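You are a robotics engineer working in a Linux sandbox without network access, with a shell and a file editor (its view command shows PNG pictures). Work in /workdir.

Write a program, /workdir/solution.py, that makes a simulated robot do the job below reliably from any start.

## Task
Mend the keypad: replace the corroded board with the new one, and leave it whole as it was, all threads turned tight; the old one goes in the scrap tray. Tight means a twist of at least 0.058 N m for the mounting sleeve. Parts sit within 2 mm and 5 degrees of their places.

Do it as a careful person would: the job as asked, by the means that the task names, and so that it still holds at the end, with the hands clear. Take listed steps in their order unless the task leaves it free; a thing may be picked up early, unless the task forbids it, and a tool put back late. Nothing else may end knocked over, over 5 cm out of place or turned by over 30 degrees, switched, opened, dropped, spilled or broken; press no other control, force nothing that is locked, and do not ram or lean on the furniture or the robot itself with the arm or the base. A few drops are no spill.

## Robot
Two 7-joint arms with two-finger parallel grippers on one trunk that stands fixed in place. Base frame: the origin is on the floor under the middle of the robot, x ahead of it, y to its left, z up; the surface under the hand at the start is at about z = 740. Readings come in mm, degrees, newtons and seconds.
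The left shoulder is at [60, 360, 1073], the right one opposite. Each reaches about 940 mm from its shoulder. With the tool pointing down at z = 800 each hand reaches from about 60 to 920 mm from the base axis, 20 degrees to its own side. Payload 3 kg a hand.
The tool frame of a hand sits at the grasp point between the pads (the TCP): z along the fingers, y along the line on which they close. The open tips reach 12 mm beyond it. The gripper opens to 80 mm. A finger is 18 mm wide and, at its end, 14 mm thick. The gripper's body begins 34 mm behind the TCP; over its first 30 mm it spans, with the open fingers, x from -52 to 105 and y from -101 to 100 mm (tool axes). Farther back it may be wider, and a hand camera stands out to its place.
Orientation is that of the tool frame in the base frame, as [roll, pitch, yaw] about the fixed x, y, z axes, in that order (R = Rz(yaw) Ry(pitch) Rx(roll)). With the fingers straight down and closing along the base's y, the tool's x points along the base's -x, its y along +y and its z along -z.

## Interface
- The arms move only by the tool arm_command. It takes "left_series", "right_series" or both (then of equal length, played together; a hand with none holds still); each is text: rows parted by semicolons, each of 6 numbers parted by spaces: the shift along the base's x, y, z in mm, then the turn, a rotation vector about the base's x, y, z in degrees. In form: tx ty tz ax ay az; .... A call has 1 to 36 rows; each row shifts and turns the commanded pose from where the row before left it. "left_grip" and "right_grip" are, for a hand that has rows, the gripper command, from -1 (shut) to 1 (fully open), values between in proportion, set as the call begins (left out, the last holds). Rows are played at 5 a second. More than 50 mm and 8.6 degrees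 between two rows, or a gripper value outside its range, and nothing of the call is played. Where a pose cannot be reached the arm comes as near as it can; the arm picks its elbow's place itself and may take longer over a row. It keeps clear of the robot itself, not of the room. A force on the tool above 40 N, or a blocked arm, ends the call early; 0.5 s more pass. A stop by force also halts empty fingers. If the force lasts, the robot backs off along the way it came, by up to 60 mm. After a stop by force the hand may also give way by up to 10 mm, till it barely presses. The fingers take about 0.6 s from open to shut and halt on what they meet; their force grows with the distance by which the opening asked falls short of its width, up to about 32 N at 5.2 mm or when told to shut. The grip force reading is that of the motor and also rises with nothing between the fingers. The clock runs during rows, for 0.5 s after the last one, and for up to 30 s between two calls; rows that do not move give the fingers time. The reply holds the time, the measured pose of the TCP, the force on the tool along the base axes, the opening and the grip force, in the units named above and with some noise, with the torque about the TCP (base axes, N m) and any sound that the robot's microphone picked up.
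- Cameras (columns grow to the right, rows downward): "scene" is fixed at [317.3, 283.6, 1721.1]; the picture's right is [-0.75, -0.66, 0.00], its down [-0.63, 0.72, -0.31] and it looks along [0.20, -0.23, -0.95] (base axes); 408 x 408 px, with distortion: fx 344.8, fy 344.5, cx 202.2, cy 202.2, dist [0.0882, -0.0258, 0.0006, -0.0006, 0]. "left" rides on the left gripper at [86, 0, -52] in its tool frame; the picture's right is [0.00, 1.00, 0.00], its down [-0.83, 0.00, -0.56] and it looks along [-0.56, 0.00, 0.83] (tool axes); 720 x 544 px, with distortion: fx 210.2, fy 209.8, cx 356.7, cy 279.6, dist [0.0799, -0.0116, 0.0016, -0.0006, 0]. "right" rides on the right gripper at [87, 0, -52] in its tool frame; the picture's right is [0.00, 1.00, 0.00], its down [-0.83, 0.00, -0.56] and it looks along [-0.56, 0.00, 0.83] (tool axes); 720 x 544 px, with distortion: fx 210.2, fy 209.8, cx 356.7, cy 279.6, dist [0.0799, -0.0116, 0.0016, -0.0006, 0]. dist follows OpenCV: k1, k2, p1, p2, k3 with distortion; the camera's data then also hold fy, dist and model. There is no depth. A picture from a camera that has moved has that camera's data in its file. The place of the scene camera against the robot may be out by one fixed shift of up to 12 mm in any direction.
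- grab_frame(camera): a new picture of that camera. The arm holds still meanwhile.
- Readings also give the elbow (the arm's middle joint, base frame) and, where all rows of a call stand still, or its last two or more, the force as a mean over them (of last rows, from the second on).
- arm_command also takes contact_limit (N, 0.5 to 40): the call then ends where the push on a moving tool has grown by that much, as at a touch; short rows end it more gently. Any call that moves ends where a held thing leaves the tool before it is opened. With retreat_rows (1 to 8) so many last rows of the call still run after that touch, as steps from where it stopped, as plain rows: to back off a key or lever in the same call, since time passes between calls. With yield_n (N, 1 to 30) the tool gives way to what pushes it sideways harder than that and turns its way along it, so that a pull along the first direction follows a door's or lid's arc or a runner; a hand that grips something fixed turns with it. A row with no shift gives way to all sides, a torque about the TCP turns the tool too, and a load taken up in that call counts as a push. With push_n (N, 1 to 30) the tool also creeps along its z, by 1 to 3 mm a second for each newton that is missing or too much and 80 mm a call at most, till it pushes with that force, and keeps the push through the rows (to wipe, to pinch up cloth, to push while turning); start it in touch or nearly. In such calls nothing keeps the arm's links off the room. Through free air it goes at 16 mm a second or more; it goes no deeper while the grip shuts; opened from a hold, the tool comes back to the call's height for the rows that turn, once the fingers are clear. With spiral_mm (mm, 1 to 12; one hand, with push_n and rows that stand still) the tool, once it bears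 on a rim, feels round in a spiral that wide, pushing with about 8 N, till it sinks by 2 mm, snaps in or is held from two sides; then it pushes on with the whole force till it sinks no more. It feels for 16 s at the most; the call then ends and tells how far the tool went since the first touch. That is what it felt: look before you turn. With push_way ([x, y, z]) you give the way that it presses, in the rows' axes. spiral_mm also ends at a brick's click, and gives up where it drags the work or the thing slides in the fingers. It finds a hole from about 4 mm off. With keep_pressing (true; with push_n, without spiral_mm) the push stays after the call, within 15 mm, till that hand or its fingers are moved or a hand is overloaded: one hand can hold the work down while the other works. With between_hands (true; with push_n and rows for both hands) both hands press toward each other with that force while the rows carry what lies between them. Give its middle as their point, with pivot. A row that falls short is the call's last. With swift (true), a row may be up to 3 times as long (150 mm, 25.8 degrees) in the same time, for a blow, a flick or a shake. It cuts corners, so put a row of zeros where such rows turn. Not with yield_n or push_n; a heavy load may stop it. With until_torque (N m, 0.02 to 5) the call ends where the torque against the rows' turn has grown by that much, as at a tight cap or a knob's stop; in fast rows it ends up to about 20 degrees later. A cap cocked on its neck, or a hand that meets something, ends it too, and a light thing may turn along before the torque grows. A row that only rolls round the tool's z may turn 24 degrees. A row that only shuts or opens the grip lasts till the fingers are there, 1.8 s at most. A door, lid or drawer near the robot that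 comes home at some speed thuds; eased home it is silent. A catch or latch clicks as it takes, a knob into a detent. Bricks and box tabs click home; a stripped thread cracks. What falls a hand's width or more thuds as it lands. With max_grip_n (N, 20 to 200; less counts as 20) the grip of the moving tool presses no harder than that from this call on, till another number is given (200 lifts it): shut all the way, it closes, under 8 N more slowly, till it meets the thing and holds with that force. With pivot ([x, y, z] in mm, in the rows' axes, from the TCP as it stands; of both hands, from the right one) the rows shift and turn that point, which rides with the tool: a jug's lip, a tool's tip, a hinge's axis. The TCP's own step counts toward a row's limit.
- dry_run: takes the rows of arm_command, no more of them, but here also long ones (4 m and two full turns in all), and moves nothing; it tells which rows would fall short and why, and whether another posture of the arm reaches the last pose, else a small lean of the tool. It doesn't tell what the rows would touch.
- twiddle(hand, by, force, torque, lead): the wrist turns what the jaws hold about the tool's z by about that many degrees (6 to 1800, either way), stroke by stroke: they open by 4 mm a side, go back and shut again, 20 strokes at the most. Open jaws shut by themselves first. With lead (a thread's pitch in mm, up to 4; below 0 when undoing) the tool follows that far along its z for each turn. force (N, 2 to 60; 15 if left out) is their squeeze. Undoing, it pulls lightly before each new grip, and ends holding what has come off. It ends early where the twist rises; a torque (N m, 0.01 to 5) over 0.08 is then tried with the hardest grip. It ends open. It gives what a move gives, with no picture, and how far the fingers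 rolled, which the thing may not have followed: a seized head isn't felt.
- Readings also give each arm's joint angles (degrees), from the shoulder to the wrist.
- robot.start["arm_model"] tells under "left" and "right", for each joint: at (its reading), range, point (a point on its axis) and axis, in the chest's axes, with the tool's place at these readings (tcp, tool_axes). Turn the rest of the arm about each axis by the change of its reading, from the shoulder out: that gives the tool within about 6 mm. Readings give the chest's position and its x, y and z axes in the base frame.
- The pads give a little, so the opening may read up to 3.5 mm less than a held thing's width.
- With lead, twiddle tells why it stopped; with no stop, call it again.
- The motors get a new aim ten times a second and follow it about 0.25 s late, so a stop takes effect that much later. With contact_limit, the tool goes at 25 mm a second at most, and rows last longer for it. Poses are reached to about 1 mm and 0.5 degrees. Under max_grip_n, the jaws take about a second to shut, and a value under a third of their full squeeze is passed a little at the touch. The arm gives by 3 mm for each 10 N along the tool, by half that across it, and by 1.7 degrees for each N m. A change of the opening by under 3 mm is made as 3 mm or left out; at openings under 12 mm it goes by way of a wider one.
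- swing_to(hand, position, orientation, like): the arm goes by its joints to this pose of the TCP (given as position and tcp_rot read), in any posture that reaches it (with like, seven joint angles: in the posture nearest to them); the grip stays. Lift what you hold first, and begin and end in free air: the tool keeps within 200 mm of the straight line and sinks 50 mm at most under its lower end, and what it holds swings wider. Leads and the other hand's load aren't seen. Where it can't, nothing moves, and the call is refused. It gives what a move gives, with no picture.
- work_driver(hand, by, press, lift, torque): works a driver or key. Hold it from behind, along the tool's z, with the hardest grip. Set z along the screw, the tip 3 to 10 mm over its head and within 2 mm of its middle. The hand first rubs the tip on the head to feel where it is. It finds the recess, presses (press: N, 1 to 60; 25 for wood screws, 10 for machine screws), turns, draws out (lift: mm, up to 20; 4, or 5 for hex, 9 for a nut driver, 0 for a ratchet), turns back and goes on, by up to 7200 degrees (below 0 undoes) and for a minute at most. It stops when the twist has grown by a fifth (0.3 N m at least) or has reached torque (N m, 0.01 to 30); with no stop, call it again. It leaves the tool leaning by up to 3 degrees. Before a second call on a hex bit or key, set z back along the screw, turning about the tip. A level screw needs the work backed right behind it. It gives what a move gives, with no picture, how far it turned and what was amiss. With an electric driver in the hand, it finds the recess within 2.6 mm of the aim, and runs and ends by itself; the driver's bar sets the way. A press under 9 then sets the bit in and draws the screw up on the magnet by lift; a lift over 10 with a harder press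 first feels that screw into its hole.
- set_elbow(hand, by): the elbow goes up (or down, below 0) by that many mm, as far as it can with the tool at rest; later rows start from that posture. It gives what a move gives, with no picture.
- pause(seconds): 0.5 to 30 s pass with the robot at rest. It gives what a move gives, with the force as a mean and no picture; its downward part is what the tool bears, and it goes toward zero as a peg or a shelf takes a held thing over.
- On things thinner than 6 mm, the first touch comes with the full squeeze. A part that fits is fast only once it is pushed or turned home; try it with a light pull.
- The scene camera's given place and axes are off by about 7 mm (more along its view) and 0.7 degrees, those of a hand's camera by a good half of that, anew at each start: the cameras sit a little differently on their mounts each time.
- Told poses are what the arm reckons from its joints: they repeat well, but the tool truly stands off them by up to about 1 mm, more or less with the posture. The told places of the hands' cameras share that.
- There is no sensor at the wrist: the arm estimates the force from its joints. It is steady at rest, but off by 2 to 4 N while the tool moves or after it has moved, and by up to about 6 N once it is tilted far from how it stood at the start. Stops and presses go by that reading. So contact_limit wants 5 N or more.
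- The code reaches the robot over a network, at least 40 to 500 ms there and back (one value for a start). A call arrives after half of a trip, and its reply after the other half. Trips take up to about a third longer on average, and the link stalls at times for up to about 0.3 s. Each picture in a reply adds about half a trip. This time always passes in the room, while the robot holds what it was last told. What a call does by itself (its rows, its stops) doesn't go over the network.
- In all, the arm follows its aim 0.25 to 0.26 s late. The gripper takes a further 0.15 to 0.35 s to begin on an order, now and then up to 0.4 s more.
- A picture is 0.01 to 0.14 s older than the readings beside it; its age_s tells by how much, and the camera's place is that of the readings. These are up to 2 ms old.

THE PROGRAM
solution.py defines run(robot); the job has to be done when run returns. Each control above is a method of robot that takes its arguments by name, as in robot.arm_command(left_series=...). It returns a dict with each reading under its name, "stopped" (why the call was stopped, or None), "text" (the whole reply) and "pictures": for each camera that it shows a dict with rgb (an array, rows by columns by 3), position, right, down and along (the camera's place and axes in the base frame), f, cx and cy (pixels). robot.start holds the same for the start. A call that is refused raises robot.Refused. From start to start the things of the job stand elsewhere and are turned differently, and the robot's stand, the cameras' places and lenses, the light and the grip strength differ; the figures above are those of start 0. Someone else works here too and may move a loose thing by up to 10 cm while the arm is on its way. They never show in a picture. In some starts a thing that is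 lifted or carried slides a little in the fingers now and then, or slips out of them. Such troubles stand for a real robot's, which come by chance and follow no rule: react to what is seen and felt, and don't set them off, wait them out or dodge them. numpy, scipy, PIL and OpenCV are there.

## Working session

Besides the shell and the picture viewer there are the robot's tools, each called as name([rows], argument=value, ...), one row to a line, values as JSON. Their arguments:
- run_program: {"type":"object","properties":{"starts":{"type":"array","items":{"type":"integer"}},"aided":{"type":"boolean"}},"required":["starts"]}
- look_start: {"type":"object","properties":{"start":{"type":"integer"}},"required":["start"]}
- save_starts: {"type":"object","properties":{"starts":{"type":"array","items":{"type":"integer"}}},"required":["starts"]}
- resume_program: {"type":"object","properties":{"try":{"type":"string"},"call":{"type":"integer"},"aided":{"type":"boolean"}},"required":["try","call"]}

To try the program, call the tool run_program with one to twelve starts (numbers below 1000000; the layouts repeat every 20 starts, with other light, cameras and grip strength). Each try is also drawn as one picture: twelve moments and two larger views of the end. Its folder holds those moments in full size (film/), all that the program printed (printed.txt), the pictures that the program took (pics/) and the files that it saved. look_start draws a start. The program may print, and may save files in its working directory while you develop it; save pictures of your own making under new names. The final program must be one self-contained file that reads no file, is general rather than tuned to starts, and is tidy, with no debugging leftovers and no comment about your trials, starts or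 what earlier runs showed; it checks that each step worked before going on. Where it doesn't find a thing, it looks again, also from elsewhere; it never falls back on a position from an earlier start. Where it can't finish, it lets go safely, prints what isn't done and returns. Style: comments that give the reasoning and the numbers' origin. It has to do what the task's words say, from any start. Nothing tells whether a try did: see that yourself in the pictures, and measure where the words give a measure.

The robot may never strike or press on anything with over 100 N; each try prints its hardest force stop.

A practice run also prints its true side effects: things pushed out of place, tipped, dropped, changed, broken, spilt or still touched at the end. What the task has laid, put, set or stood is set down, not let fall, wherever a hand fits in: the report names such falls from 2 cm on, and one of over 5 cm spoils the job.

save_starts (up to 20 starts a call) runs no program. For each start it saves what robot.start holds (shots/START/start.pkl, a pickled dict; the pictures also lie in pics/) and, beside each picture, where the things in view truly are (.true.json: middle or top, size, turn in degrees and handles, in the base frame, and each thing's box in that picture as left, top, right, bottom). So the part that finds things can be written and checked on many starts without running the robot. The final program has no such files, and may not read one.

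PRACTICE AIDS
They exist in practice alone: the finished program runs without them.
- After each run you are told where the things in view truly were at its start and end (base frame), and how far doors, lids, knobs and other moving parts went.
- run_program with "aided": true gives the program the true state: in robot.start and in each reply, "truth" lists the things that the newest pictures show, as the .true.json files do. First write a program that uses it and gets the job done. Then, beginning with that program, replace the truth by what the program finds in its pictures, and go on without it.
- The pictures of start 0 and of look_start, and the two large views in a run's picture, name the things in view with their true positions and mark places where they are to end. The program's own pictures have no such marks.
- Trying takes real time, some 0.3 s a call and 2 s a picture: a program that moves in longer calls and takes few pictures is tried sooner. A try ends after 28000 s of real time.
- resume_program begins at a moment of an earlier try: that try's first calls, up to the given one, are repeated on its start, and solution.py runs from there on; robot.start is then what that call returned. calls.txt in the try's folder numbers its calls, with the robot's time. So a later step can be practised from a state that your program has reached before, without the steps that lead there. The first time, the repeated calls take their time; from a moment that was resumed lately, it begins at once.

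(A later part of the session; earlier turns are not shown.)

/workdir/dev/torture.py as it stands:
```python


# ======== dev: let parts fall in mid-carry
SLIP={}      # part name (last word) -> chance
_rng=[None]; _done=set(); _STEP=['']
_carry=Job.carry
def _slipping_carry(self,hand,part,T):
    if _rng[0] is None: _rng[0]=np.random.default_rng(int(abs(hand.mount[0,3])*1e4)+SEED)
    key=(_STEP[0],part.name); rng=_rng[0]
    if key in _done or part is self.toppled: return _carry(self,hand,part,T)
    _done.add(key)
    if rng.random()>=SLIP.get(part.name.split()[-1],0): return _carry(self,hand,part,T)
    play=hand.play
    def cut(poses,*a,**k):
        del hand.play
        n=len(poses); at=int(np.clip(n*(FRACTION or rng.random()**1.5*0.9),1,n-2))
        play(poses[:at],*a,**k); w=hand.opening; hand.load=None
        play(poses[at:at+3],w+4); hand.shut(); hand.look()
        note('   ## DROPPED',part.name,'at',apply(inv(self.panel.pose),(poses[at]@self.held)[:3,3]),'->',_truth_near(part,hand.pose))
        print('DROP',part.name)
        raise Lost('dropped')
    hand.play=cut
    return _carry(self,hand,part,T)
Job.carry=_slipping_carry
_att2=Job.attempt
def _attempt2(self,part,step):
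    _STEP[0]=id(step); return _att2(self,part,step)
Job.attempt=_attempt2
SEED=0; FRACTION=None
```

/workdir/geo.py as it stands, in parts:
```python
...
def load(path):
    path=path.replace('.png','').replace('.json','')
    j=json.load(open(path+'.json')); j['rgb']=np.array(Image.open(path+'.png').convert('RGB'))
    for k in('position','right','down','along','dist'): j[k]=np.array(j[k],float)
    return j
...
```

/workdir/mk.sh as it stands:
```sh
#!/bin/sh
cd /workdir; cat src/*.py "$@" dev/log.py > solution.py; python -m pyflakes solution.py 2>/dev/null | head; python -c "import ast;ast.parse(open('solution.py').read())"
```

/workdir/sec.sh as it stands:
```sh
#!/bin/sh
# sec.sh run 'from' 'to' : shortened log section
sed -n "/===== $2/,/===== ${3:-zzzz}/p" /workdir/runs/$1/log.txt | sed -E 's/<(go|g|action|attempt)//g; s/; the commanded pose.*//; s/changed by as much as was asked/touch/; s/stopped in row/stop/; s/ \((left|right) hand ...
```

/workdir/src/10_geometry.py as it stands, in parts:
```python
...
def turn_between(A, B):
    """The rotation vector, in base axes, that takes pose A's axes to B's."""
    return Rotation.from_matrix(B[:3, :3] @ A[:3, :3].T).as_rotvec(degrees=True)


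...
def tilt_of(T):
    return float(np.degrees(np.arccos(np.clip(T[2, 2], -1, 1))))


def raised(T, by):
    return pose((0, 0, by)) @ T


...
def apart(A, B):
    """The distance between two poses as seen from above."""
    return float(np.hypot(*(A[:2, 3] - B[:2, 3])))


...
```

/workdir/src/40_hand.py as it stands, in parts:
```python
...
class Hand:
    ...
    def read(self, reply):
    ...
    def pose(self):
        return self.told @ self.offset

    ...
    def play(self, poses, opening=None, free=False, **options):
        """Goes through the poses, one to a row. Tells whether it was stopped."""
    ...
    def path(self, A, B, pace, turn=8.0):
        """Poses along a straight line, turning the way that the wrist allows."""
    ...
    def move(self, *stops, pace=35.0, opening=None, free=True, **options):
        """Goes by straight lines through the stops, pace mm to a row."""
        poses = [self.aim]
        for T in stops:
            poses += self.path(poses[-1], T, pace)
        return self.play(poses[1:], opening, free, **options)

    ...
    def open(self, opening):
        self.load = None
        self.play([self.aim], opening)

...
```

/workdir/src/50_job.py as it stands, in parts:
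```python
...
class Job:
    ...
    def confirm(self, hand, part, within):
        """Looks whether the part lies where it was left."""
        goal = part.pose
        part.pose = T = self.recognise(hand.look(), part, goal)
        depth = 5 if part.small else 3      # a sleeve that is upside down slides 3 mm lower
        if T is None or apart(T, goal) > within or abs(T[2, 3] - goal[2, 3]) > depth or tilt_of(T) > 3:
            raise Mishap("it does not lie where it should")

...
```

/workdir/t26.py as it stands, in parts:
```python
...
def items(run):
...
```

```bash
cd /workdir && W=250 ./sec.sh 024_start0 'screw the left' | grep -E '##|=====|twiddle|lay_down r|feel<insert|feel<lay' | grep -vE 'reserve|search|track_p' | sed -E "s/\{'hand.*\} \[/[/; s/F \[[^]]*\] J \[[^]]*\]//" | cut -c1-210
```

```text
===== screw the left sleeve tight 0
   ## recognise left sleeve exp [553.  249.  739.6] y-0.00 t[0. 0.] got [555.17 249.56 739.75] y1.08 t[0. 0.] q0.86 T([553.0,249.0,755.0],120.0,180)
   ## hold left sleeve was [  0.24   0.   -21.04] y-0.00 t[0. 0.] now [ -0.96  -0.17 -19.65] y0.08 t[-0. -0.] true-est [-0.5 -0.2 -0.5] yaw 1 tilt 180
   ## hold left sleeve was [ -0.96  -0.17 -19.65] y0.08 t[-0. -0.] now [ -1.54  -0.08 -19.29] y0.07 t[-0.3 -0.2] true-est [-0.9 -0.5 -1.4] yaw -0 tilt 180
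14 t511 move<feel<insert<mount l r7 {'contact_limit': 6.0} [646.2,213.0,790.0] y0.0 w 13.8 g 31.9  ["stop 7: touch
   ## recognise left sleeve exp [645.5  213.24 773.21] y0.07 t[0. 0.] got [646.42 213.35 770.07] y1.62 t[-0.  0.] q0.86 T([645.0,213.0,784.0],120.0,180)
   ## recognise left sleeve exp [646.42 213.35 770.07] y1.62 t[-0.  0.] got [646.27 213.29 770.13] y-1.57 t[ 0. -0.] q0.90 T([645.0,213.0,784.0],120.0,180)
26 t585 twiddle<screw l twiddle [644.3,212.8,788.0] y118.1 w 22.9 g 0.0  ['fingers rolled: 1140.0','strokes: 7']
27 t644 twiddle<screw l twiddle [643.5,212.4,785.1] y117.7 w 22.9 g 0.1  ['fingers rolled: 900.0','strokes: 6']
   ## recognise left sleeve exp [646.27 213.29 769.91] y117.70 t[0. 0.] got [645.34 212.02 769.95] y113.49 t[0. 0.] q0.88 T([644.0,212.0,784.0],238.0,180)
38 t668 twiddle<unscrew<fetch<lay_down l twiddle [644.9,211.7,795.6] y123.3 w 13.8 g 31.9  ['fingers rolled: -130.0','strokes: 2','stopped: it has come off its thre
   ## hold left sleeve was [  0.    0.  -20.5] y-0.00 t[0. 0.] now [  0.13  -0.06 -19.61] y-0.08 t[-0.3  0.1] true-est [ 0.4 -0.5 -1.4] yaw -0 tilt 180
47 t682 move<feel<lay_down<screw l r12 {'contact_limit': 6.0} [458.6,258.5,761.9] y-0.2 w 13.8 g 32.0  ["stop 10: touch
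   ## recognise toppled sleeve exp [466.66 263.98 740.87] y2.76 t[-0.6 -0. ] got [467.15 264.32 740.95] y3.69 t[-0. -0.] q0.90 T([466.0,264.0,747.0],183.0,90)
===== screw the left sleeve tight 70
   ## recognise left sleeve exp [631.99 167.56 769.42] y46.81 t[ 0.4 -0.9] got [626.83 167.72 774.52] y42.31 t[0. 0.] q0.75 T([631.0,167.0,784.0],-29.0,0)
   ## recognise left sleeve exp [626.83 167.72 774.52] y42.31 t[0. 0.] got [630.72 167.16 771.21] y33.26 t[-0. -0.] q0.98 T([631.0,167.0,784.0],-29.0,0)
   ## recognise left sleeve exp [630.72 167.16 771.21] y33.26 t[-0. -0.] got [630.99 166.99 771.14] y29.66 t[0. 0.] q0.97 T([631.0,167.0,784.0],-29.0,0)
   ## hold left sleeve was [  0.18   0.   -20.65] y60.00 t[0. 0.] now [  0.65  -0.19 -20.53] y60.10 t[-0.3  0.3] true-est [ 0.2 -1.4 -1.4] yaw 0 tilt 1
   ## hold left sleeve was [  0.65  -0.19 -20.53] y60.10 t[-0.3  0.3] now [  0.9   -0.14 -20.6 ] y60.14 t[-0.4  0.3] true-est [ 0.  -0.9 -2. ] yaw 0 tilt 1
89 t765 move<feel<insert<mount l r7 {'contact_limit': 6.0} [643.8,212.6,804.4] y0.2 w 13.8 g 31.5  ["stop 4: touch
   ## recognise left sleeve exp [645.12 212.84 773.28] y60.14 t[0. 0.] got [646.66 213.23 773.23] y56.01 t[-0. -0.] q0.90 T([645.0,213.0,787.0],0.0,0)
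   ## recognise left sleeve exp [646.66 213.23 773.23] y56.01 t[-0. -0.] got [646.33 213.13 773.3 ] y61.02 t[0. 0.] q0.90 T([645.0,213.0,787.0],0.0,0)
103 t856 twiddle<screw l twiddle [644.7,212.3,788.1] y-134.9 w 22.9 g 0.1  ['fingers rolled: 1091.0','strokes: 8','stopped: the twist at the wrist ro
104 t868 twiddle<screw l twiddle [643.9,211.5,788.3] y-140.6 w 22.9 g 0.0  ['fingers rolled: 2.0','strokes: 2','stopped: the twist at the wrist rose to 
   ## recognise left sleeve exp [646.33 213.13 769.98] y-140.60 t[ 0. -0.] got [645.03 212.51 770.11] y-137.24 t[-0. -0.] q0.93 T([645.0,212.0,784.0],-19.0,0)
===== screw the right sleeve tight 106
   ## recognise right sleeve exp [554.   31.  739.6] y-0.00 t[0. 0.] got [553.34  30.2  739.8 ] y0.43 t[0. 0.] q0.86 T([554.0,31.0,755.0],0.0,180)
   ## hold right sleeve was [ -0.19   0.   -20.4 ] y-0.00 t[0. 0.] now [ -0.51  -0.02 -19.68] y0.03 t[-0.8 -0. ] true-est [ 1.7  0.7 -0.5] yaw -1 tilt 180
   ## hold right sleeve was [ -0.51  -0.02 -19.68] y0.03 t[-0.8 -0. ] now [ -0.55  -0.07 -19.61] y-0.05 t[-1. -0.] true-est [ 1.3  1.1 -0.3] yaw 0 tilt 179
127 t900 move<feel<insert<mount r r7 {'contact_limit': 6.0} [644.5,-31.1,803.0] y0.0 w 13.8 g 32.3  ["stop 3: touch
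   ## recognise right sleeve exp [644.4  -32.37 772.5 ] y-0.05 t[ 0. -0.] got [641.16 -33.47 772.27] y-3.49 t[-0.  0.] q0.85 T([645.0,-33.0,784.0],0.0,180)
===== screw the right sleeve tight 132
   ## recognise right sleeve exp [641.16 -33.47 772.27] y-3.49 t[-0.  0.] got [641.16 -32.89 772.18] y-0.44 t[-0.  0.] q0.71 T([645.0,-33.0,784.0],0.0,180)
142 t929 twiddle<unscrew<fetch<mount r twiddle [645.5,-29.1,798.0] y-110.7 w 13.8 g 32.4  ['fingers rolled: -250.0','strokes: 2','stopped: it has come off its thr
   ## hold right sleeve was [  0.    0.  -20.5] y-0.00 t[0. 0.] now [  1.65  -0.11 -22.01] y0.11 t[-0.6  0.5] true-est [ 0.9  1.3 -0.4] yaw -0 tilt 180
   ## hold right sleeve was [  1.65  -0.11 -22.01] y0.11 t[-0.6  0.5] now [  1.95  -0.13 -22.26] y0.06 t[-0.6  0.2] true-est [ 1.7  0.5 -0.9] yaw -0 tilt 179
153 t945 move<feel<insert<mount r r7 {'contact_limit': 6.0} [642.0,-31.6,805.8] y-0.1 w 13.8 g 32.7  ["stop 4: touch
   ## recognise right sleeve exp [644.22 -32.35 772.45] y0.06 t[0. 0.] got [641.31 -33.21 772.29] y7.12 t[-0. -0.] q0.87 T([645.0,-33.0,784.0],0.0,180)
===== screw the right sleeve tight 158
   ## recognise right sleeve exp [641.31 -33.21 772.29] y7.12 t[-0. -0.] got [641.19 -33.73 772.22] y4.38 t[-0.  0.] q0.88 T([645.0,-33.0,784.0],0.0,180)
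165 t971 twiddle<unscrew<fetch<mount r twiddle [645.8,-28.7,798.0] y-115.8 w 13.8 g 31.7  ['fingers rolled: -240.0','strokes: 2','stopped: it has come off its thre
   ## hold right sleeve was [  0.    0.  -20.5] y-0.00 t[0. 0.] now [  2.38  -0.05 -21.99] y-0.06 t[-0.6  0.3] true-est [ 0.6  1.2 -1.6] yaw -0 tilt 179
   ## hold right sleeve was [  2.38  -0.05 -21.99] y-0.06 t[-0.6  0.3] now [  2.77  -0.09 -22.33] y-0.16 t[-0.5  0.2] true-est [ 2.1 -0.2 -0.3] yaw -0 tilt 179
176 t988 move<feel<insert<mount r r7 {'contact_limit': 6.0} [641.4,-31.7,792.7] y-0.2 w 13.8 g 32.2  ["stop 7: touch
   ## recognise right sleeve exp [644.31 -32.54 772.23] y-0.16 t[ 0. -0.] got [642.27 -32.6  772.01] y-3.20 t[-0.  0.] q0.85 T([646.0,-32.0,784.0],0.0,180)
   ## recognise right sleeve exp [642.27 -32.6  772.01] y-3.20 t[-0.  0.] got [642.08 -32.01 771.94] y1.34 t[-0.  0.] q0.78 T([646.0,-32.0,784.0],0.0,180)
186 t1057 twiddle<screw r twiddle [643.3,-31.6,792.6] y-99.4 w 22.9 g 0.0  ['fingers rolled: 1000.0','strokes: 7']
187 t1117 twiddle<screw r twiddle [643.9,-31.6,792.8] y-99.8 w 23.7 g 0.1  ['fingers rolled: 900.0','strokes: 6']
   ## recognise right sleeve exp [642.08 -32.01 768.93] y-99.80 t[ 0. -0.] got [644.5  -32.33 769.06] y-96.76 t[-0.  0.] q0.85 T([645.0,-32.0,784.0],260.0,180)
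195 t1128 shutrip<fetch<lay_down r r1 {'max_grip_n': 200,'grip': -1.0} [643.5,-32.2,789.3] y23.1 w 14.0 g 31.7  
196 t1138 twiddle<unscrew<fetch<lay_down r twiddle [644.3,-31.3,794.4] y-116.9 w 13.8 g 32.7  ['fingers rolled: -220.0','strokes: 2','stopped: it has come off its
197 t1138 shut<unscrew<fetch<lay_down r r1 {'max_grip_n': 200,'grip': -1.0} [644.2,-31.3,794.4] y-116.9 w 13.8 g 31.9  
198 t1139 move<unscrew<fetch<lay_down r r1  [644.2,-31.2,796.6] y-116.9 w 13.8 g 31.8  
200 t1141 move<feel<fetch<lay_down r r6 {'contact_limit': 15} [644.1,-31.5,814.5] y-116.9 w 13.8 g 32.3  
202 look 38 check_hold<_check_hold<fetch<lay_down r
   ## hold right sleeve was [  0.    0.  -20.5] y-0.00 t[0. 0.] now [ -0.31  -0.14 -19.06] y0.04 t[-0.1  0.2] true-est [ 1.2  1.1 -0.4] yaw -0 tilt 179
205 t1155 move<feel<lay_down<screw r r12 {'contact_limit': 6.0} [459.7,189.9,760.8] y0.6 w 13.8 g 31.8  ["stop 10: touch
   ## recognise toppled sleeve exp [466.91 184.41 739.71] y-0.53 t[-1.5  0. ] got [467.52 184.68 739.84] y-0.80 t[-0. -0.] q0.94 T([468.0,186.0,747.0],75.0,90)
===== screw the right sleeve tight 229
   ## recognise right sleeve exp [631.07  38.18 767.73] y28.90 t[ 2.1 -0.1] got [631.21  38.54 767.89] y30.70 t[0. 0.] q0.77 T([631.0,39.0,784.0],-90.0,0)
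   ## hold right sleeve was [ -0.78   0.   -20.21] y-0.00 t[0. 0.] now [ -1.12  -0.11 -18.13] y0.04 t[-0.4  0.2] true-est [ 0.7  0.6 -0.5] yaw 0 tilt 0
   ## hold right sleeve was [ -1.12  -0.11 -18.13] y0.04 t[-0.4  0.2] now [ -1.32  -0.21 -17.9 ] y-0.10 t[-0.7  0.3] true-est [1.7 0.7 0. ] yaw 0 tilt 0
245 t1228 move<feel<insert<mount r r7 {'contact_limit': 6.0} [645.2,-32.1,800.7] y0.2 w 13.8 g 32.1  ["stop 4: touch
   ## recognise right sleeve exp [644.17 -32.63 772.32] y-0.10 t[ 0. -0.] got [643.71 -32.8  772.48] y-1.25 t[0. 0.] q0.90 T([645.0,-32.0,787.0],240.0,0)
   ## recognise right sleeve exp [643.71 -32.8  772.48] y-1.25 t[0. 0.] got [643.86 -32.78 772.64] y-0.38 t[0. 0.] q0.89 T([645.0,-32.0,787.0],240.0,0)
257 t1316 twiddle<screw r twiddle [644.0,-32.6,789.9] y-101.1 w 22.9 g 0.0  ['fingers rolled: 1000.0','strokes: 7']
258 t1339 twiddle<screw r twiddle [644.3,-32.1,789.8] y-14.7 w 22.9 g 0.0  ['fingers rolled: 85.0','strokes: 3','stopped: the twist at the wrist rose to
259 t1351 twiddle<screw r twiddle [644.0,-32.1,789.8] y-16.6 w 22.9 g 0.1  ['fingers rolled: 1.0','strokes: 2','stopped: the twist at the wrist rose to t
   ## recognise right sleeve exp [643.86 -32.78 769.02] y-16.60 t[ 0. -0.] got [644.51 -32.3  769.18] y-12.50 t[0. 0.] q0.87 T([645.0,-32.0,784.0],223.0,0)
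```

```bash
cd /workdir && python - <<'E'
p='src/50_job.py'; s=open(p).read()
s=s.replace('''        depth = 5 if part.small else 3      # a sleeve that is upside down slides 3 mm lower
        if T is None or apart(T, goal) > within or abs(T[2, 3] - goal[2, 3]) > depth or tilt_of(T) > 3:''',
'''        slack = 2 if part.small else 0      # a sleeve that is upside down slides a little lower
        if T is None or apart(T, goal) > within + slack or abs(T[2, 3] - goal[2, 3]) > 3 + slack or tilt_of(T) > 3:''')
open(p,'w').write(s)
E
echo "SLIP={'sleeve':0.5,'plate':0.5,'retainer':0.5,'board':0.5}; SEED=1" > dev/x7.py; ./mk.sh dev/trace.py dev/torture.py dev/x7.py; cp -r src old/src_025
```

```text
(no output)
```

run_program(starts=[1,2,3,4,5,6], aided=true)

```text
start 1: the program ran to its end; ended at 1289 s after 519 calls; force stops 0; side effects: none; picture: runs/025_start1/film.png
truly, at the start (base frame, mm): new board middle [503.0, -295.0, 754.0], turned -42.0 degrees; panel back plate middle [595.0, 50.0, 776.0], turned -90.0 degrees; mounting sleeve middle [595.0, 162.0, 784.0], turned -90.0 degrees; mounting sleeve middle [595.0, -82.0, 784.0], turned -90.0 degrees; scrap tray top [585.0, 340.0, 743.0], turned -90.0 degrees; spares rest middle [487.0, -232.0, 746.0], turned -78.0 degrees; scrap tray middle [585.0, 340.0, 754.0], turned -90.0 degrees; returned keypad panel middle [595.0, 50.0, 766.0], turned -90.0 degrees; keypad leaflet middle [861.0, 161.0, 873.0], turned -103.0 degrees
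truly, at the end (base frame, mm): panel back plate middle [595.0, 50.0, 776.0], turned -90.0 degrees; mounting sleeve middle [595.0, 162.0, 784.0], turned 133.0 degrees; mounting sleeve middle [595.0, -82.0, 784.0], turned 73.0 degrees; corroded board middle [585.0, 341.0, 750.0], turned -90.0 degrees; scrap tray top [585.0, 340.0, 743.0], turned -90.0 degrees; spares rest middle [487.0, -232.0, 746.0], turned -78.0 degrees; scrap tray middle [585.0, 340.0, 754.0], turned -90.0 degrees; returned keypad panel middle [595.0, 50.0, 766.0], turned -90.0 degrees
DROP right sleeve
right sleeve: dropped
DROP left sleeve
left sleeve: dropped
DROP corroded board
corroded board: dropped
DROP retainer
retainer: dropped
DROP back plate
back plate: dropped
back plate: it is not where it was
back plate: it is not where it was
left sleeve: it slipped out of the fingers
The keypad is mended.

start 2: the program ran to its end; ended at 870 s after 396 calls; force stops 0; side effects: none; picture: runs/025_start2/film.png
truly, at the start (base frame, mm): new board middle [611.0, -145.0, 759.0], turned -61.0 degrees; panel back plate middle [545.0, 150.0, 776.0], turned -90.0 degrees; mounting sleeve middle [545.0, 262.0, 784.0], turned -90.0 degrees; mounting sleeve middle [545.0, 18.0, 784.0], turned -90.0 degrees; scrap tray top [535.0, 440.0, 743.0], turned -90.0 degrees; spares rest middle [585.0, -122.0, 746.0], turned -95.0 degrees; scrap tray middle [535.0, 440.0, 754.0], turned -90.0 degrees; returned keypad panel middle [545.0, 150.0, 766.0], turned -90.0 degrees; keypad leaflet middle [730.0, 213.0, 873.0], turned -95.0 degrees
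truly, at the end (base frame, mm): panel back plate middle [545.0, 149.0, 776.0], turned -90.0 degrees; mounting sleeve middle [545.0, 262.0, 784.0], turned -108.0 degrees; mounting sleeve middle [545.0, 18.0, 784.0], turned 11.0 degrees; corroded board middle [534.0, 442.0, 750.0], turned -90.0 degrees; scrap tray top [535.0, 440.0, 743.0], turned -90.0 degrees; scrap tray middle [535.0, 440.0, 754.0], turned -90.0 degrees; spares rest middle [585.0, -122.0, 746.0], turned -95.0 degrees; returned keypad panel middle [545.0, 150.0, 766.0], turned -90.0 degrees
DROP corroded board
corroded board: dropped
DROP new board
new board: dropped
DROP retainer
retainer: dropped
DROP left sleeve
left sleeve: dropped
The keypad is mended.

start 3: the program ran to its end; ended at 1135 s after 468 calls; force stops 0; side effects: none; picture: runs/025_start3/film.png
truly, at the start (base frame, mm): new board middle [486.0, -88.0, 746.0], turned 156.0 degrees; panel back plate middle [645.0, 100.0, 776.0], turned -90.0 degrees; mounting sleeve middle [645.0, 212.0, 784.0], turned -90.0 degrees; mounting sleeve middle [645.0, -32.0, 784.0], turned -90.0 degrees; scrap tray top [635.0, 390.0, 743.0], turned -90.0 degrees; spares rest middle [615.0, -165.0, 746.0], turned -90.0 degrees; returned keypad panel middle [645.0, 100.0, 766.0], turned -90.0 degrees; scrap tray middle [635.0, 390.0, 754.0], turned -90.0 degrees
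truly, at the end (base frame, mm): panel back plate middle [645.0, 99.0, 776.0], turned -90.0 degrees; mounting sleeve middle [645.0, 212.0, 784.0], turned -48.0 degrees; mounting sleeve middle [645.0, -32.0, 784.0], turned -168.0 degrees; corroded board middle [634.0, 391.0, 750.0], turned -90.0 degrees; scrap tray top [635.0, 390.0, 743.0], turned -90.0 degrees; scrap tray middle [635.0, 390.0, 754.0], turned -90.0 degrees; spares rest middle [615.0, -165.0, 746.0], turned -90.0 degrees; returned keypad panel middle [645.0, 100.0, 766.0], turned -90.0 degrees
DROP right sleeve
right sleeve: dropped
DROP left sleeve
left sleeve: dropped
DROP retainer
retainer: dropped
DROP corroded board
corroded board: dropped
DROP new board
new board: dropped
DROP back plate
back plate: dropped
DROP right sleeve
right sleeve: dropped
The keypad is mended.

start 4: the program ran to its end; ended at 1198 s after 505 calls; force stops 0; side effects: none; picture: runs/025_start4/film.png
truly, at the start (base frame, mm): new board middle [473.0, -166.0, 746.0], turned -140.0 degrees; panel back plate middle [645.0, 0.0, 776.0], turned -90.0 degrees; mounting sleeve middle [645.0, 112.0, 784.0], turned -90.0 degrees; mounting sleeve middle [645.0, -132.0, 784.0], turned -90.0 degrees; scrap tray top [635.0, 290.0, 743.0], turned -90.0 degrees; spares rest middle [615.0, -265.0, 746.0], turned -90.0 degrees; scrap tray middle [635.0, 290.0, 754.0], turned -90.0 degrees; returned keypad panel middle [645.0, 0.0, 766.0], turned -90.0 degrees
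truly, at the end (base frame, mm): panel back plate middle [645.0, 0.0, 776.0], turned -90.0 degrees; mounting sleeve middle [644.0, 112.0, 784.0], turned -47.0 degrees; mounting sleeve middle [644.0, -132.0, 784.0], turned 71.0 degrees; corroded board middle [635.0, 291.0, 750.0], turned -89.0 degrees; scrap tray top [635.0, 290.0, 743.0], turned -90.0 degrees; scrap tray middle [635.0, 290.0, 754.0], turned -90.0 degrees; spares rest middle [615.0, -265.0, 746.0], turned -90.0 degrees; returned keypad panel middle [644.0, 0.0, 766.0], turned -90.0 degrees
DROP left sleeve
left sleeve: dropped
DROP back plate
back plate: dropped
DROP retainer
retainer: dropped
DROP corroded board
corroded board: dropped
left sleeve: it spins without taking the thread, so it goes on by its other end
The keypad is mended.

start 5: the program ran to its end; ended at 590 s after 208 calls; force stops 2, the hardest at 40 N; side effects: none; picture: runs/025_start5/film.png
truly, at the start (base frame, mm): new board middle [641.0, -261.0, 754.0], turned -149.0 degrees; panel back plate middle [645.0, 0.0, 776.0], turned -90.0 degrees; mounting sleeve middle [645.0, 112.0, 784.0], turned -90.0 degrees; mounting sleeve middle [645.0, -132.0, 784.0], turned -90.0 degrees; scrap tray top [635.0, 290.0, 743.0], turned -90.0 degrees; spares rest middle [655.0, -307.0, 746.0], turned -59.0 degrees; scrap tray middle [635.0, 290.0, 754.0], turned -90.0 degrees; returned keypad panel middle [645.0, 0.0, 766.0], turned -90.0 degrees; keypad leaflet middle [858.0, 129.0, 873.0], turned -76.0 degrees
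truly, at the end (base frame, mm): new board middle [641.0, -261.0, 754.0], turned -149.0 degrees; panel back plate middle [645.0, 1.0, 776.0], turned -90.0 degrees; mounting sleeve middle [458.0, 160.0, 747.0], turned 91.0 degrees; mounting sleeve middle [459.0, 90.0, 755.0], turned 90.0 degrees; scrap tray top [635.0, 290.0, 743.0], turned -90.0 degrees; scrap tray middle [635.0, 290.0, 754.0], turned -90.0 degrees; spares rest middle [655.0, -307.0, 746.0], turned -59.0 degrees; returned keypad panel middle [645.0, 1.0, 766.0], turned -90.0 degrees; keypad leaflet middle [858.0, 129.0, 873.0], turned -76.0 degrees
DROP left sleeve
left sleeve: dropped
left sleeve: it finds nothing to stand on
left sleeve: it finds nothing to stand on
left sleeve: it finds nothing to stand on
left sleeve: it finds nothing to stand on
left sleeve: it finds nothing to stand on
left sleeve: it finds nothing to stand on
left sleeve: it finds nothing to stand on
Stopped: the left sleeve keeps going wrong. Not done: take off the left sleeve; take off the back plate; take out the retainer; put the corroded board in the scrap tray; put in the new board; put back the retainer; put back the back plate; screw the left sleeve tight; screw the right sleeve tight

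start 6: the program ran to its end; ended at 412 s after 122 calls; force stops 0; side effects: none; picture: runs/025_start6/film.png
truly, at the start (base frame, mm): new board middle [648.0, -292.0, 755.0], turned -60.0 degrees; panel back plate middle [595.0, 0.0, 776.0], turned -90.0 degrees; mounting sleeve middle [595.0, 112.0, 784.0], turned -90.0 degrees; mounting sleeve middle [595.0, -132.0, 784.0], turned -90.0 degrees; scrap tray top [585.0, 290.0, 743.0], turned -90.0 degrees; scrap tray middle [585.0, 290.0, 754.0], turned -90.0 degrees; spares rest middle [694.0, -294.0, 746.0], turned -68.0 degrees; returned keypad panel middle [595.0, 0.0, 766.0], turned -90.0 degrees; keypad leaflet middle [817.0, 32.0, 873.0], turned -76.0 degrees
truly, at the end (base frame, mm): new board middle [648.0, -292.0, 755.0], turned -60.0 degrees; panel back plate middle [530.0, 12.0, 763.0], turned -90.0 degrees; board retainer middle [595.0, -70.0, 762.0], turned -90.0 degrees; mounting sleeve middle [409.0, 159.0, 755.0], turned -90.0 degrees; mounting sleeve middle [408.0, 90.0, 755.0], turned 90.0 degrees; corroded board middle [596.0, -70.0, 761.0], turned -90.0 degrees; scrap tray top [585.0, 290.0, 743.0], turned -90.0 degrees; scrap tray middle [585.0, 290.0, 754.0], turned -90.0 degrees; spares rest middle [694.0, -294.0, 746.0], turned -68.0 degrees; returned keypad panel middle [595.0, 0.0, 766.0], turned -90.0 degrees
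DROP back plate
back plate: dropped
back plate: it is not where it was
back plate: it is not where it was
Stopped: the back plate is out of reach. Not done: take off the back plate; take out the retainer; put the corroded board in the scrap tray; put in the new board; put back the retainer; put back the back plate; screw the left sleeve tight; screw the right sleeve tight
```

```bash
cd /workdir && W=300 ./sec.sh 025_start5 'take off the left' | grep -E 'DROPPED|stand_up l|stand_up<seek l|recognise top' | grep -vE 'settle|look|travel' | head -16; echo; W=420 ./sec.sh 025_start6 'take off the back' | grep -E '##' | grep -v reserve
```

```text
   ## DROPPED left sleeve at [-164.95  154.43   44.06] -> ([451.0,165.0,747.0],-20.0,90)
   ## recognise toppled sleeve exp [451.29 164.89 740.03] y161.62 t[-1.6  0.3] got [450.9  165.02 740.06] y160.62 t[-0. -0.] q0.92 T([451.0,165.0,747.0],-20.0,90)
86 t298 move<feelrip<stand_up l r5 {'contact_limit': 7} [457.3,162.5,752.3] y160.7 w 21.6 g 0.1 F [-0.2,-0.9,-0.7] J [21,3,-166] 
87 t299 shutrip<stand_up<seek l r1 {'max_grip_n': 200,'grip': -1.0} [457.1,162.5,752.3] y160.3 w 14.6 g 41.1 F [-1.2,-1.2,-1.3] J [21,4,-166] 
88 t300 move<stand_up<seek l r5  [457.4,162.7,815.4] y160.3 w 14.6 g 40.8 F [-0.5,-1.4,-3.6] J [19,7,-170] 
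89 t307 move<stand_up<seek l r28  [628.8,61.6,854.1] y176.5 w 14.6 g 40.9 F [0.0,-2.7,-3.9] J [101,-65,-103] ['the left forearm leant on something,up to 52 N','hardest press of base,trunk or arm so far: 44 N','stop 27: the arm was blocked (forearm on something outside)
   ## recognise toppled sleeve exp [458.22 160.27 739.78] y179.78 t[-1.6  0.2] got [457.33 160.24 739.88] y179.96 t[0. 0.] q0.94 T([458.0,161.0,747.0],180.0,90)
105 t343 move<feelrip<stand_up l r5 {'contact_limit': 7} [464.0,159.5,752.1] y179.9 w 20.6 g 0.0 F [0.7,0.2,-1.0] J [40,-9,-170] ['hardest press of base,trunk or arm so far: 44 N']
106 t344 shutrip<stand_up<seek l r1 {'max_grip_n': 200,'grip': -1.0} [464.0,159.5,752.1] y179.9 w 14.6 g 41.0 F [0.5,0.1,-0.9] J [40,-9,-170] ['hardest press of base,trunk or arm so far: 44 N']
107 t346 move<stand_up<seek l r5  [464.3,159.8,814.6] y179.9 w 14.6 g 40.4 F [-0.3,-0.6,-3.5] J [45,-16,-164] ['hardest press of base,trunk or arm so far: 44 N']
108 t352 move<stand_up<seek l r27  [623.6,61.8,850.5] y-178.6 w 14.6 g 40.8 F [-2.2,-2.6,-2.3] J [96,-59,-119] ['the left forearm leant on something,up to 47 N','hardest press of base,trunk or arm so far: 44 N','stop 25: the arm was blocked (forearm on something outside)
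   ## recognise toppled sleeve exp [457.99 160.12 739.91] y179.70 t[-1.4  0.2] got [457.33 159.99 739.96] y179.81 t[-0. -0.] q0.96 T([457.0,160.0,747.0],0.0,90)
123 t388 move<feelrip<stand_up l r5 {'contact_limit': 7} [464.1,159.5,752.1] y179.7 w 21.2 g 0.2 F [-1.0,0.3,1.2] J [44,-13,-174] ['hardest press of base,trunk or arm so far: 44 N']
124 t389 shutrip<stand_up<seek l r1 {'max_grip_n': 200,'grip': -1.0} [464.1,159.5,752.1] y179.7 w 14.6 g 41.2 F [-0.4,-0.3,-1.0] J [44,-13,-174] ['hardest press of base,trunk or arm so far: 44 N']
125 t391 move<stand_up<seek l r5  [463.3,159.6,815.1] y179.7 w 14.6 g 41.0 F [-0.2,0.4,-2.3] J [53,-23,-167] ['hardest press of base,trunk or arm so far: 44 N']
126 t397 move<stand_up<seek l r27  [628.3,61.7,839.1] y-179.9 w 14.6 g 40.9 F [-2.0,-2.6,-1.3] J [94,-56,-124] ['the left forearm leant on something,up to 179 N','hardest press of base,trunk or arm so far: 45 N','stop 25: the arm was blocked (forearm on something outside)

   ## recognise back plate exp [595.81   0.05 768.14] y0.12 t[ 0. -0.] got [594.52   1.64 767.86] y0.06 t[ 0. -0.] q0.86 T([595.0,1.0,776.0],0.0,0)
   ## hold back plate was [ -0.04 -15.   -13.83] y-0.00 t[0. 0.] now [  0.32 -15.21 -13.77] y0.20 t[ 0.1 -0.1] true-est [-0.7 -0.4  0.8] yaw -0 tilt 0
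   ## DROPPED back plate at [-19.81  13.66  55.99] -> ([531.0,12.0,763.0],0.0,26)
   ## search back plate 247 in 42s [ 822.63 -567.93  740.32] y82.58 t[ -1.2 -25.9] q0.93 | [533.93  12.17 755.44] y-0.00 t[-24.1  -0. ] q0.91 | [ 895.36 -499.81  748.28] y-81.49 t[  4.7 -43.2] q0.86 T ([530.0,12.0,763.0],0.0,26)
   ## recognise back plate exp [ 822.63 -567.93  740.32] y82.58 t[ -1.2 -25.9] got None q0.09 T([530.0,12.0,763.0],0.0,26)
   ## search back plate 71 in 12s [ 782.22 -365.74  731.14] y10.53 t[30.8 11.5] q0.31 | [ 627.43 -627.31  775.85] y-93.51 t[14.  13.9] q0.25 | [ 661.34 -638.19  759.82] y45.82 t[27.9 26.8] q0.22 T ([530.0,12.0,763.0],0.0,26)
   ## search back plate 252 in 39s [ 694.36 -302.64  758.67] y-49.98 t[19.  18.6] q0.74 | [716.59 -56.79 786.63] y-135.90 t[35.4 22.8] q0.72 | [739.02 -29.55 773.85] y-148.97 t[39.7 18.6] q0.71 T ([530.0,12.0,763.0],0.0,26)
   ## recognise back plate exp [ 694.36 -302.64  758.67] y-49.98 t[19.  18.6] got None q0.07 T([530.0,12.0,763.0],0.0,26)
   ## search back plate 130 in 18s [ 792.07 -628.2   715.88] y89.95 t[  0.1 -32.9] q0.84 | [ 757.14 -627.96  716.07] y-90.02 t[  0.1 -32.9] q0.84 | [ 725.3  -627.47  716.45] y-90.43 t[  0.  -32.9] q0.83 T ([530.0,12.0,763.0],0.0,26)
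```

```bash
cd /workdir && W=420 ./sec.sh 025_start1 'put back the back' | grep -E '##|slip' | grep -vE 'reserve|track' | head -40
```

```text
   ## recognise back plate exp [484.98 124.17 739.69] y0.54 t[ 0. -0.] got [484.93 124.35 739.84] y0.55 t[ 0. -0.] q0.87 T([484.0,124.0,748.0],0.0,0)
   ## hold back plate was [  0.28 -15.   -14.75] y-0.00 t[0. 0.] now [ -0.25 -15.17 -14.38] y-0.06 t[-0.   0.3] true-est [-0.3 -0.9  1.1] yaw -1 tilt 0
350 t739 cut<move<carry<_slipping_carry l r1  [484.0,138.8,799.0] y0.5 w 29.7 g 38.0 F [-1.3,-0.5,-6.7] J [-2,26,48] 
351 t740 cut<move<carry<_slipping_carry l r3 {'grip': -0.16} [511.9,119.5,798.7] y0.5 w 33.7 g 0.1 F [-1.4,-0.6,-0.6] J [-1,25,48] 
353 look 86 cut<move<carry<_slipping_carry l
   ## DROPPED back plate at [-101.87   67.82   44.  ] -> ([489.0,120.0,748.0],0.0,0)
   ## search back plate 240 in 44s [ 797.24 -460.31  750.99] y81.91 t[ -3.1 -36.2] q0.93 | [ 765.05 -436.84  771.32] y86.49 t[ -0.1 -18.1] q0.92 | [ 937.26 -489.07  736.47] y-81.63 t[  4.8 -42.9] q0.89 T ([489.0,120.0,748.0],0.0,0)
   ## recognise back plate exp [ 797.24 -460.31  750.99] y81.91 t[ -3.1 -36.2] got None q0.06 T([489.0,120.0,748.0],0.0,0)
   ## search back plate 62 in 12s [ 864.54 -149.32  778.34] y-102.44 t[ 4.9 20.9] q0.49 | [ 924.65 -554.55  781.51] y-99.98 t[19.7 -0.2] q0.43 | [ 731.8  -114.49  789.02] y104.29 t[9.9 3.8] q0.35 T ([489.0,120.0,748.0],0.0,0)
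   ## search back plate 237 in 48s [570.78 -23.62 740.92] y-7.81 t[ 4.8 10.4] q0.62 | [ 546.38 -535.92  768.58] y-89.77 t[  0.3 -53.5] q0.56 | [571.75 -53.61 763.62] y164.18 t[ 1.6 19.7] q0.55 T ([489.0,120.0,748.0],0.0,0)
   ## recognise back plate exp [570.78 -23.62 740.92] y-7.81 t[ 4.8 10.4] got None q0.33 T([489.0,120.0,748.0],0.0,0)
   ## search back plate 156 in 32s [489.52 120.1  739.53] y0.43 t[2.1 0.1] q0.84 | [489.32 150.74 739.  ] y-179.57 t[1.9 0.1] q0.63 | [863.64 150.91 770.37] y115.28 t[25.8 -0.5] q0.61 T ([489.0,120.0,748.0],0.0,0)
   ## recognise back plate exp [489.52 120.1  739.53] y0.43 t[2.1 0.1] got [489.51 120.22 739.67] y0.57 t[ 0. -0.] q0.89 T([489.0,120.0,748.0],0.0,0)
   ## hold back plate was [ -0.24 -15.   -14.11] y-0.00 t[0. 0.] now [ -0.43 -15.11 -13.68] y-0.26 t[-0.1  0. ] true-est [-0.1 -0.8  0.3] yaw -1 tilt 0
407 t915 move<carry<_slipping_carry<insert l r13  [595.3,64.0,809.6] y0.3 w 29.5 g 37.8 F [-1.8,-0.1,-5.2] J [2,27,46] 
   ## hold back plate was [ -0.43 -15.11 -13.68] y-0.26 t[-0.1  0. ] now [ -0.37 -15.16 -13.73] y-0.24 t[0.1 0. ] true-est [-0.5 -0.7  0.3] yaw -0 tilt 0
   ## recognise back plate exp [595.4   50.31 768.02] y0.03 t[0. 0.] got [595.26  49.65 768.03] y0.11 t[ 0. -0.] q0.84 T([595.0,49.0,776.0],0.0,0)
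   ## recognise left sleeve exp [408.19 208.52 739.89] y61.97 t[0. 0.] got [407.87 208.43 740.1 ] y64.03 t[0. 0.] q0.91 T([407.0,208.0,755.0],120.0,0)
   ## hold left sleeve was [  0.09   0.   -21.2 ] y60.00 t[0. 0.] now [ -1.02   0.01 -20.16] y59.97 t[-0.2  0. ] true-est [ 0.6 -0.4 -0.5] yaw -2 tilt 1
430 t943 cut<move<carry<_slipping_carry l r7  [458.0,194.9,804.6] y3.0 w 0.0 g 30.1 F [-2.7,0.5,-1.2] J [-9,27,44] ['stop 6: the held thing left the tool
   ## search left sleeve 37 in 5s [408.98 139.85 738.72] y55.23 t[0.6 0. ] q0.95 | [565.41 355.31 736.94] y51.07 t[-7.5 -5.6] q0.53 | [521.6  273.79 781.74] y38.31 t[ -7.4 -10.6] q0.52 T ([408.0,140.0,755.0],180.0,0)
   ## search toppled sleeve 102 in 13s [543.88  41.98 737.74] y91.59 t[ 0.  -0.4] q0.91 | [430.75 179.73 740.77] y78.64 t[1.5 5.5] q0.80 | [530.87  66.51 757.08] y91.25 t[-0.   0.5] q0.68 T ([408.0,140.0,755.0],180.0,0)
   ## recognise toppled sleeve exp [430.75 179.73 740.77] y78.64 t[1.5 5.5] got [431.03 180.27 740.83] y83.27 t[-0. -0.] q0.96 T([431.0,180.0,747.0],199.0,90)
   ## search left sleeve 24 in 3s [583.04 121.7  769.26] y21.43 t[0.4 0.1] q0.99 | [585.29 122.29 755.45] y46.07 t[-0.8 -0.2] q0.48 | [537.51  52.28 740.49] y5.72 t[-2.9  3.3] q0.46 T ([582.0,121.0,784.0],261.0,0)
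   ## search toppled sleeve 78 in 10s [546.32  51.85 739.05] y96.22 t[-0.4  2.6] q0.60 | [540.07  45.7  755.39] y89.43 t[0.  5.4] q0.60 | [884.76 652.43 740.92] y3.19 t[0.2 0. ] q0.58 T ([582.0,121.0,784.0],261.0,0)
   ## recognise left sleeve exp [583.04 121.7  769.26] y21.43 t[0.4 0.1] got [582.93 121.72 769.44] y22.16 t[0. 0.] q0.88 T([582.0,121.0,784.0],261.0,0)
   ## hold left sleeve was [  0.32   0.   -20.76] y-0.00 t[0. 0.] now [ -0.88   0.03 -19.99] y0.03 t[-0.4 -0.1] true-est [ 0.7 -0.7 -0.3] yaw -0 tilt 0
464 t1032 move<carry<_slipping_carry<insert l r6  [595.9,161.7,816.1] y0.3 w 13.9 g 37.4 F [-1.7,-1.4,-2.1] J [18,2,22] 
   ## hold left sleeve was [ -0.88   0.03 -19.99] y0.03 t[-0.4 -0.1] now [ -0.9    0.01 -19.88] y-0.06 t[-0.7 -0.2] true-est [ 0.7 -0.5 -1.2] yaw -0 tilt 0
   ## recognise left sleeve exp [595.23 161.91 772.83] y-0.06 t[ 0. -0.] got [595.28 162.3  772.85] y-1.45 t[ 0. -0.] q0.89 T([595.0,162.0,787.0],240.0,0)
   ## recognise left sleeve exp [595.28 162.3  772.85] y-1.45 t[ 0. -0.] got [595.27 162.76 772.86] y2.39 t[0. 0.] q0.87 T([595.0,162.0,787.0],240.0,0)
   ## recognise left sleeve exp [595.27 162.76 769.53] y-138.50 t[ 0. -0.] got [596.31 162.62 769.66] y-137.49 t[ 0. -0.] q0.90 T([595.0,162.0,784.0],223.0,0)
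   ## recognise right sleeve exp [407.91 138.49 739.93] y0.16 t[ 0. -0.] got [407.68 139.   740.09] y4.15 t[0. 0.] q0.85 T([408.0,140.0,755.0],180.0,0)
   ## hold right sleeve was [  0.06   0.   -20.81] y-0.00 t[0. 0.] now [ -1.56  -0.1  -20.11] y-0.02 t[-0.5 -0.1] true-est [ 1.7  1.3 -1.3] yaw 0 tilt 0
496 t1159 move<carry<_slipping_carry<insert r r27  [597.3,-80.7,815.7] y-0.2 w 13.9 g 37.8 F [2.4,-0.9,-0.6] J [14,13,35] 
   ## hold right sleeve was [ -1.56  -0.1  -20.11] y-0.02 t[-0.5 -0.1] now [ -1.33  -0.07 -20.27] y-0.02 t[-0.8 -0.1] true-est [ 1.   1.6 -0.4] yaw 0 tilt 0
   ## recognise right sleeve exp [594.63 -83.37 772.72] y-0.02 t[ 0. -0.] got [593.9  -83.13 772.74] y0.57 t[0. 0.] q0.88 T([595.0,-82.0,787.0],180.0,0)
   ## recognise right sleeve exp [593.9  -83.13 772.74] y0.57 t[0. 0.] got [594.35 -83.15 772.82] y-1.47 t[ 0. -0.] q0.87 T([595.0,-82.0,787.0],180.0,0)
   ## recognise right sleeve exp [594.35 -83.15 769.42] y43.30 t[0. 0.] got [594.14 -83.3  769.55] y43.89 t[0. 0.] q0.98 T([595.0,-82.0,784.0],163.0,0)
```

```bash
cd /workdir && python - <<'E'
import pickle,glob,numpy as np
s=pickle.load(open(glob.glob('shots/*/start.pkl')[0],'rb'))
m=s['arm_model']['left']
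print(m if not isinstance(m,dict) else '\n'.join(f'{k}: {v}' for k,v in m.items()))
E
cat > dev/x8.py <<'E'


def run(robot):
    job=Job(robot)
    for hand in (job.left,job.right):
        for x0,y0 in ((495,-100),(495,150),(645,150),(645,-100),(570,25)):
            P=pose((x0,y0,740+100))
            for pitch in (80,60):
                foot=P@pose((-14,65 if hand is job.left else -60,29.5))
                T=foot@pose(yaw=180)@pose(turn=(0,pitch,0))@pose((-21,0,5))
                up=raised(pose(T[:3,3]),45)
                hand.move(up); e0=hand.reply[hand.side+'_elbow']
                st=hand.move(raised(T,45),T)
                r=hand.reply
                print(hand.side[0],x0,y0,pitch,st,'err %.0f %.0f'%(np.linalg.norm(hand.place-T[:3,3]),np.linalg.norm(turn_between(hand.pose,T))),np.round(e0).astype(int),np.round(r[hand.side+'_elbow']).astype(int),np.round(r[hand.side+'_joint angles']).astype(int))
                hand.move(raised(hand.aim,45)); 
                back=hand.path(up,raised(T,45),35)[::-1][1:]+[up]
                hand.play(back,free=True)
        hand.move(pose((450,400*hand.sign,1000)))
E
./mk.sh dev/x8.py
```

```text
at: [1.56, -24.72, 0.39, 140.89, 0.17, 63.83, 1.87]
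range: [[-164.0, 164.0], [-99.0, 99.0], [-164.0, 164.0], [6.0, 174.0], [-164.0, 164.0], [-33.0, 179.0], [-209.0, 119.0]]
point: [[60.0, 360.0, 0.0], [60.0, 360.0, 0.0], [-72.1, 363.6, 287.0], [2.8, 361.0, 321.5], [383.6, 348.5, 226.2], [383.6, 348.5, 226.2], [471.6, 345.7, 119.2]]
axis: [[0.0, 0.0, -1.0], [0.0272, 0.9996, 0.0], [0.418, -0.0114, -0.9084], [0.0334, 0.9994, 0.0029], [-0.897, 0.0287, 0.4411], [0.0321, 0.9995, 0.0003], [0.0001, -0.0003, 1.0]]
slides: [False, False, False, False, False, False, False]
tcp: [471.6, 345.8, 19.2]
tool_axes: [[-1.0, -0.0004, 0.0001], [-0.0004, 1.0, 0.0003], [-0.0001, 0.0003, -1.0]]
```

run_program(starts=[5], aided=true)

```text
start 5: the program ran to its end; ended at 336 s after 82 calls; force stops 0; side effects: none; picture: runs/026_start5/film.png
truly, at the start (base frame, mm): new board middle [641.0, -261.0, 754.0], turned -149.0 degrees; panel back plate middle [645.0, 0.0, 776.0], turned -90.0 degrees; mounting sleeve middle [645.0, 112.0, 784.0], turned -90.0 degrees; mounting sleeve middle [645.0, -132.0, 784.0], turned -90.0 degrees; scrap tray top [635.0, 290.0, 743.0], turned -90.0 degrees; spares rest middle [655.0, -307.0, 746.0], turned -59.0 degrees; scrap tray middle [635.0, 290.0, 754.0], turned -90.0 degrees; returned keypad panel middle [645.0, 0.0, 766.0], turned -90.0 degrees; keypad leaflet middle [858.0, 129.0, 873.0], turned -76.0 degrees
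truly, at the end (base frame, mm): new board middle [641.0, -261.0, 754.0], turned -149.0 degrees; panel back plate middle [645.0, 0.0, 776.0], turned -90.0 degrees; mounting sleeve middle [645.0, 112.0, 784.0], turned -90.0 degrees; mounting sleeve middle [645.0, -132.0, 784.0], turned -90.0 degrees; scrap tray top [635.0, 290.0, 743.0], turned -90.0 degrees; scrap tray middle [635.0, 290.0, 754.0], turned -90.0 degrees; spares rest middle [655.0, -307.0, 746.0], turned -59.0 degrees
l 495 -100 80 False err 1 0 [ 192  266 1356] [ 185  199 1328] [  48   24    9  133 -118   72  -22]
l 495 -100 60 False err 0 0 [ 197  267 1354] [ 191  234 1344] [  38   20   13  131 -110   48  -35]
l 495 150 80 False err 1 0 [ 110  338 1395] [ 178  326 1376] [  -7    8   35  164 -150   74   -9]
l 495 150 60 False err 1 0 [ 117  337 1394] [ 141  328 1388] [  -1    1   24  156 -147   39  -15]
l 645 150 80 False err 1 0 [ 225  327 1353] [ 229  278 1340] [  30   21  -11  138 -157   59   -5]
l 645 150 60 False err 0 0 [ 231  327 1349] [ 230  297 1345] [  24   19   -9  128 -154   28  -13]
l 645 -100 80 False err 1 0 [ 269  236 1291] [ 211  160 1282] [  58   36  -16  112 -123   52  -21]
l 645 -100 60 False err 0 0 [ 273  235 1287] [ 239  200 1294] [  44   33   -7  108 -111   32  -41]
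l 570 25 80 False err 1 0 [ 195  295 1363] [ 198  238 1342] [  43   20   -4  140 -136   64  -13]
l 570 25 60 False err 1 0 [ 201  293 1360] [ 198  266 1354] [  36   16   -4  134 -130   36  -25]
r 495 -100 80 False err 1 0 [ 125 -327 1391] [ 182 -298 1370] [  11   11   27  158 -140   74  -11]
r 495 -100 60 False err 0 0 [ 131 -326 1390] [ 153 -314 1382] [  11    4   19  152 -137   41  -20]
r 495 150 80 False err 0 0 [ 211 -243 1338] [ 183 -172 1310] [  54   29    7  124 -114   71  -26]
r 495 150 60 False err 1 0 [ 215 -243 1335] [ 197 -207 1327] [  43   25   12  123 -104   50  -39]
r 645 150 80 False err 0 0 [ 286 -219 1261] [ 223 -151 1263] [  55   40   -9  104 -119   54  -28]
r 645 150 60 False err 0 0 [ 289 -217 1256] [ 255 -192 1275] [  40   37    2  101 -105   38  -48]
r 645 -100 80 False err 1 0 [ 235 -316 1345] [ 231 -260 1332] [  34   23   -7  134 -149   58   -9]
r 645 -100 60 False err 0 0 [ 240 -316 1342] [ 235 -289 1339] [  23   21   -2  126 -142   30  -22]
r 570 25 80 False err 1 0 [ 214 -283 1351] [ 207 -224 1331] [  42   23    2  134 -130   65  -18]
r 570 25 60 False err 1 0 [ 220 -283 1347] [ 210 -253 1342] [  34   20    4  129 -121   39  -32]
```

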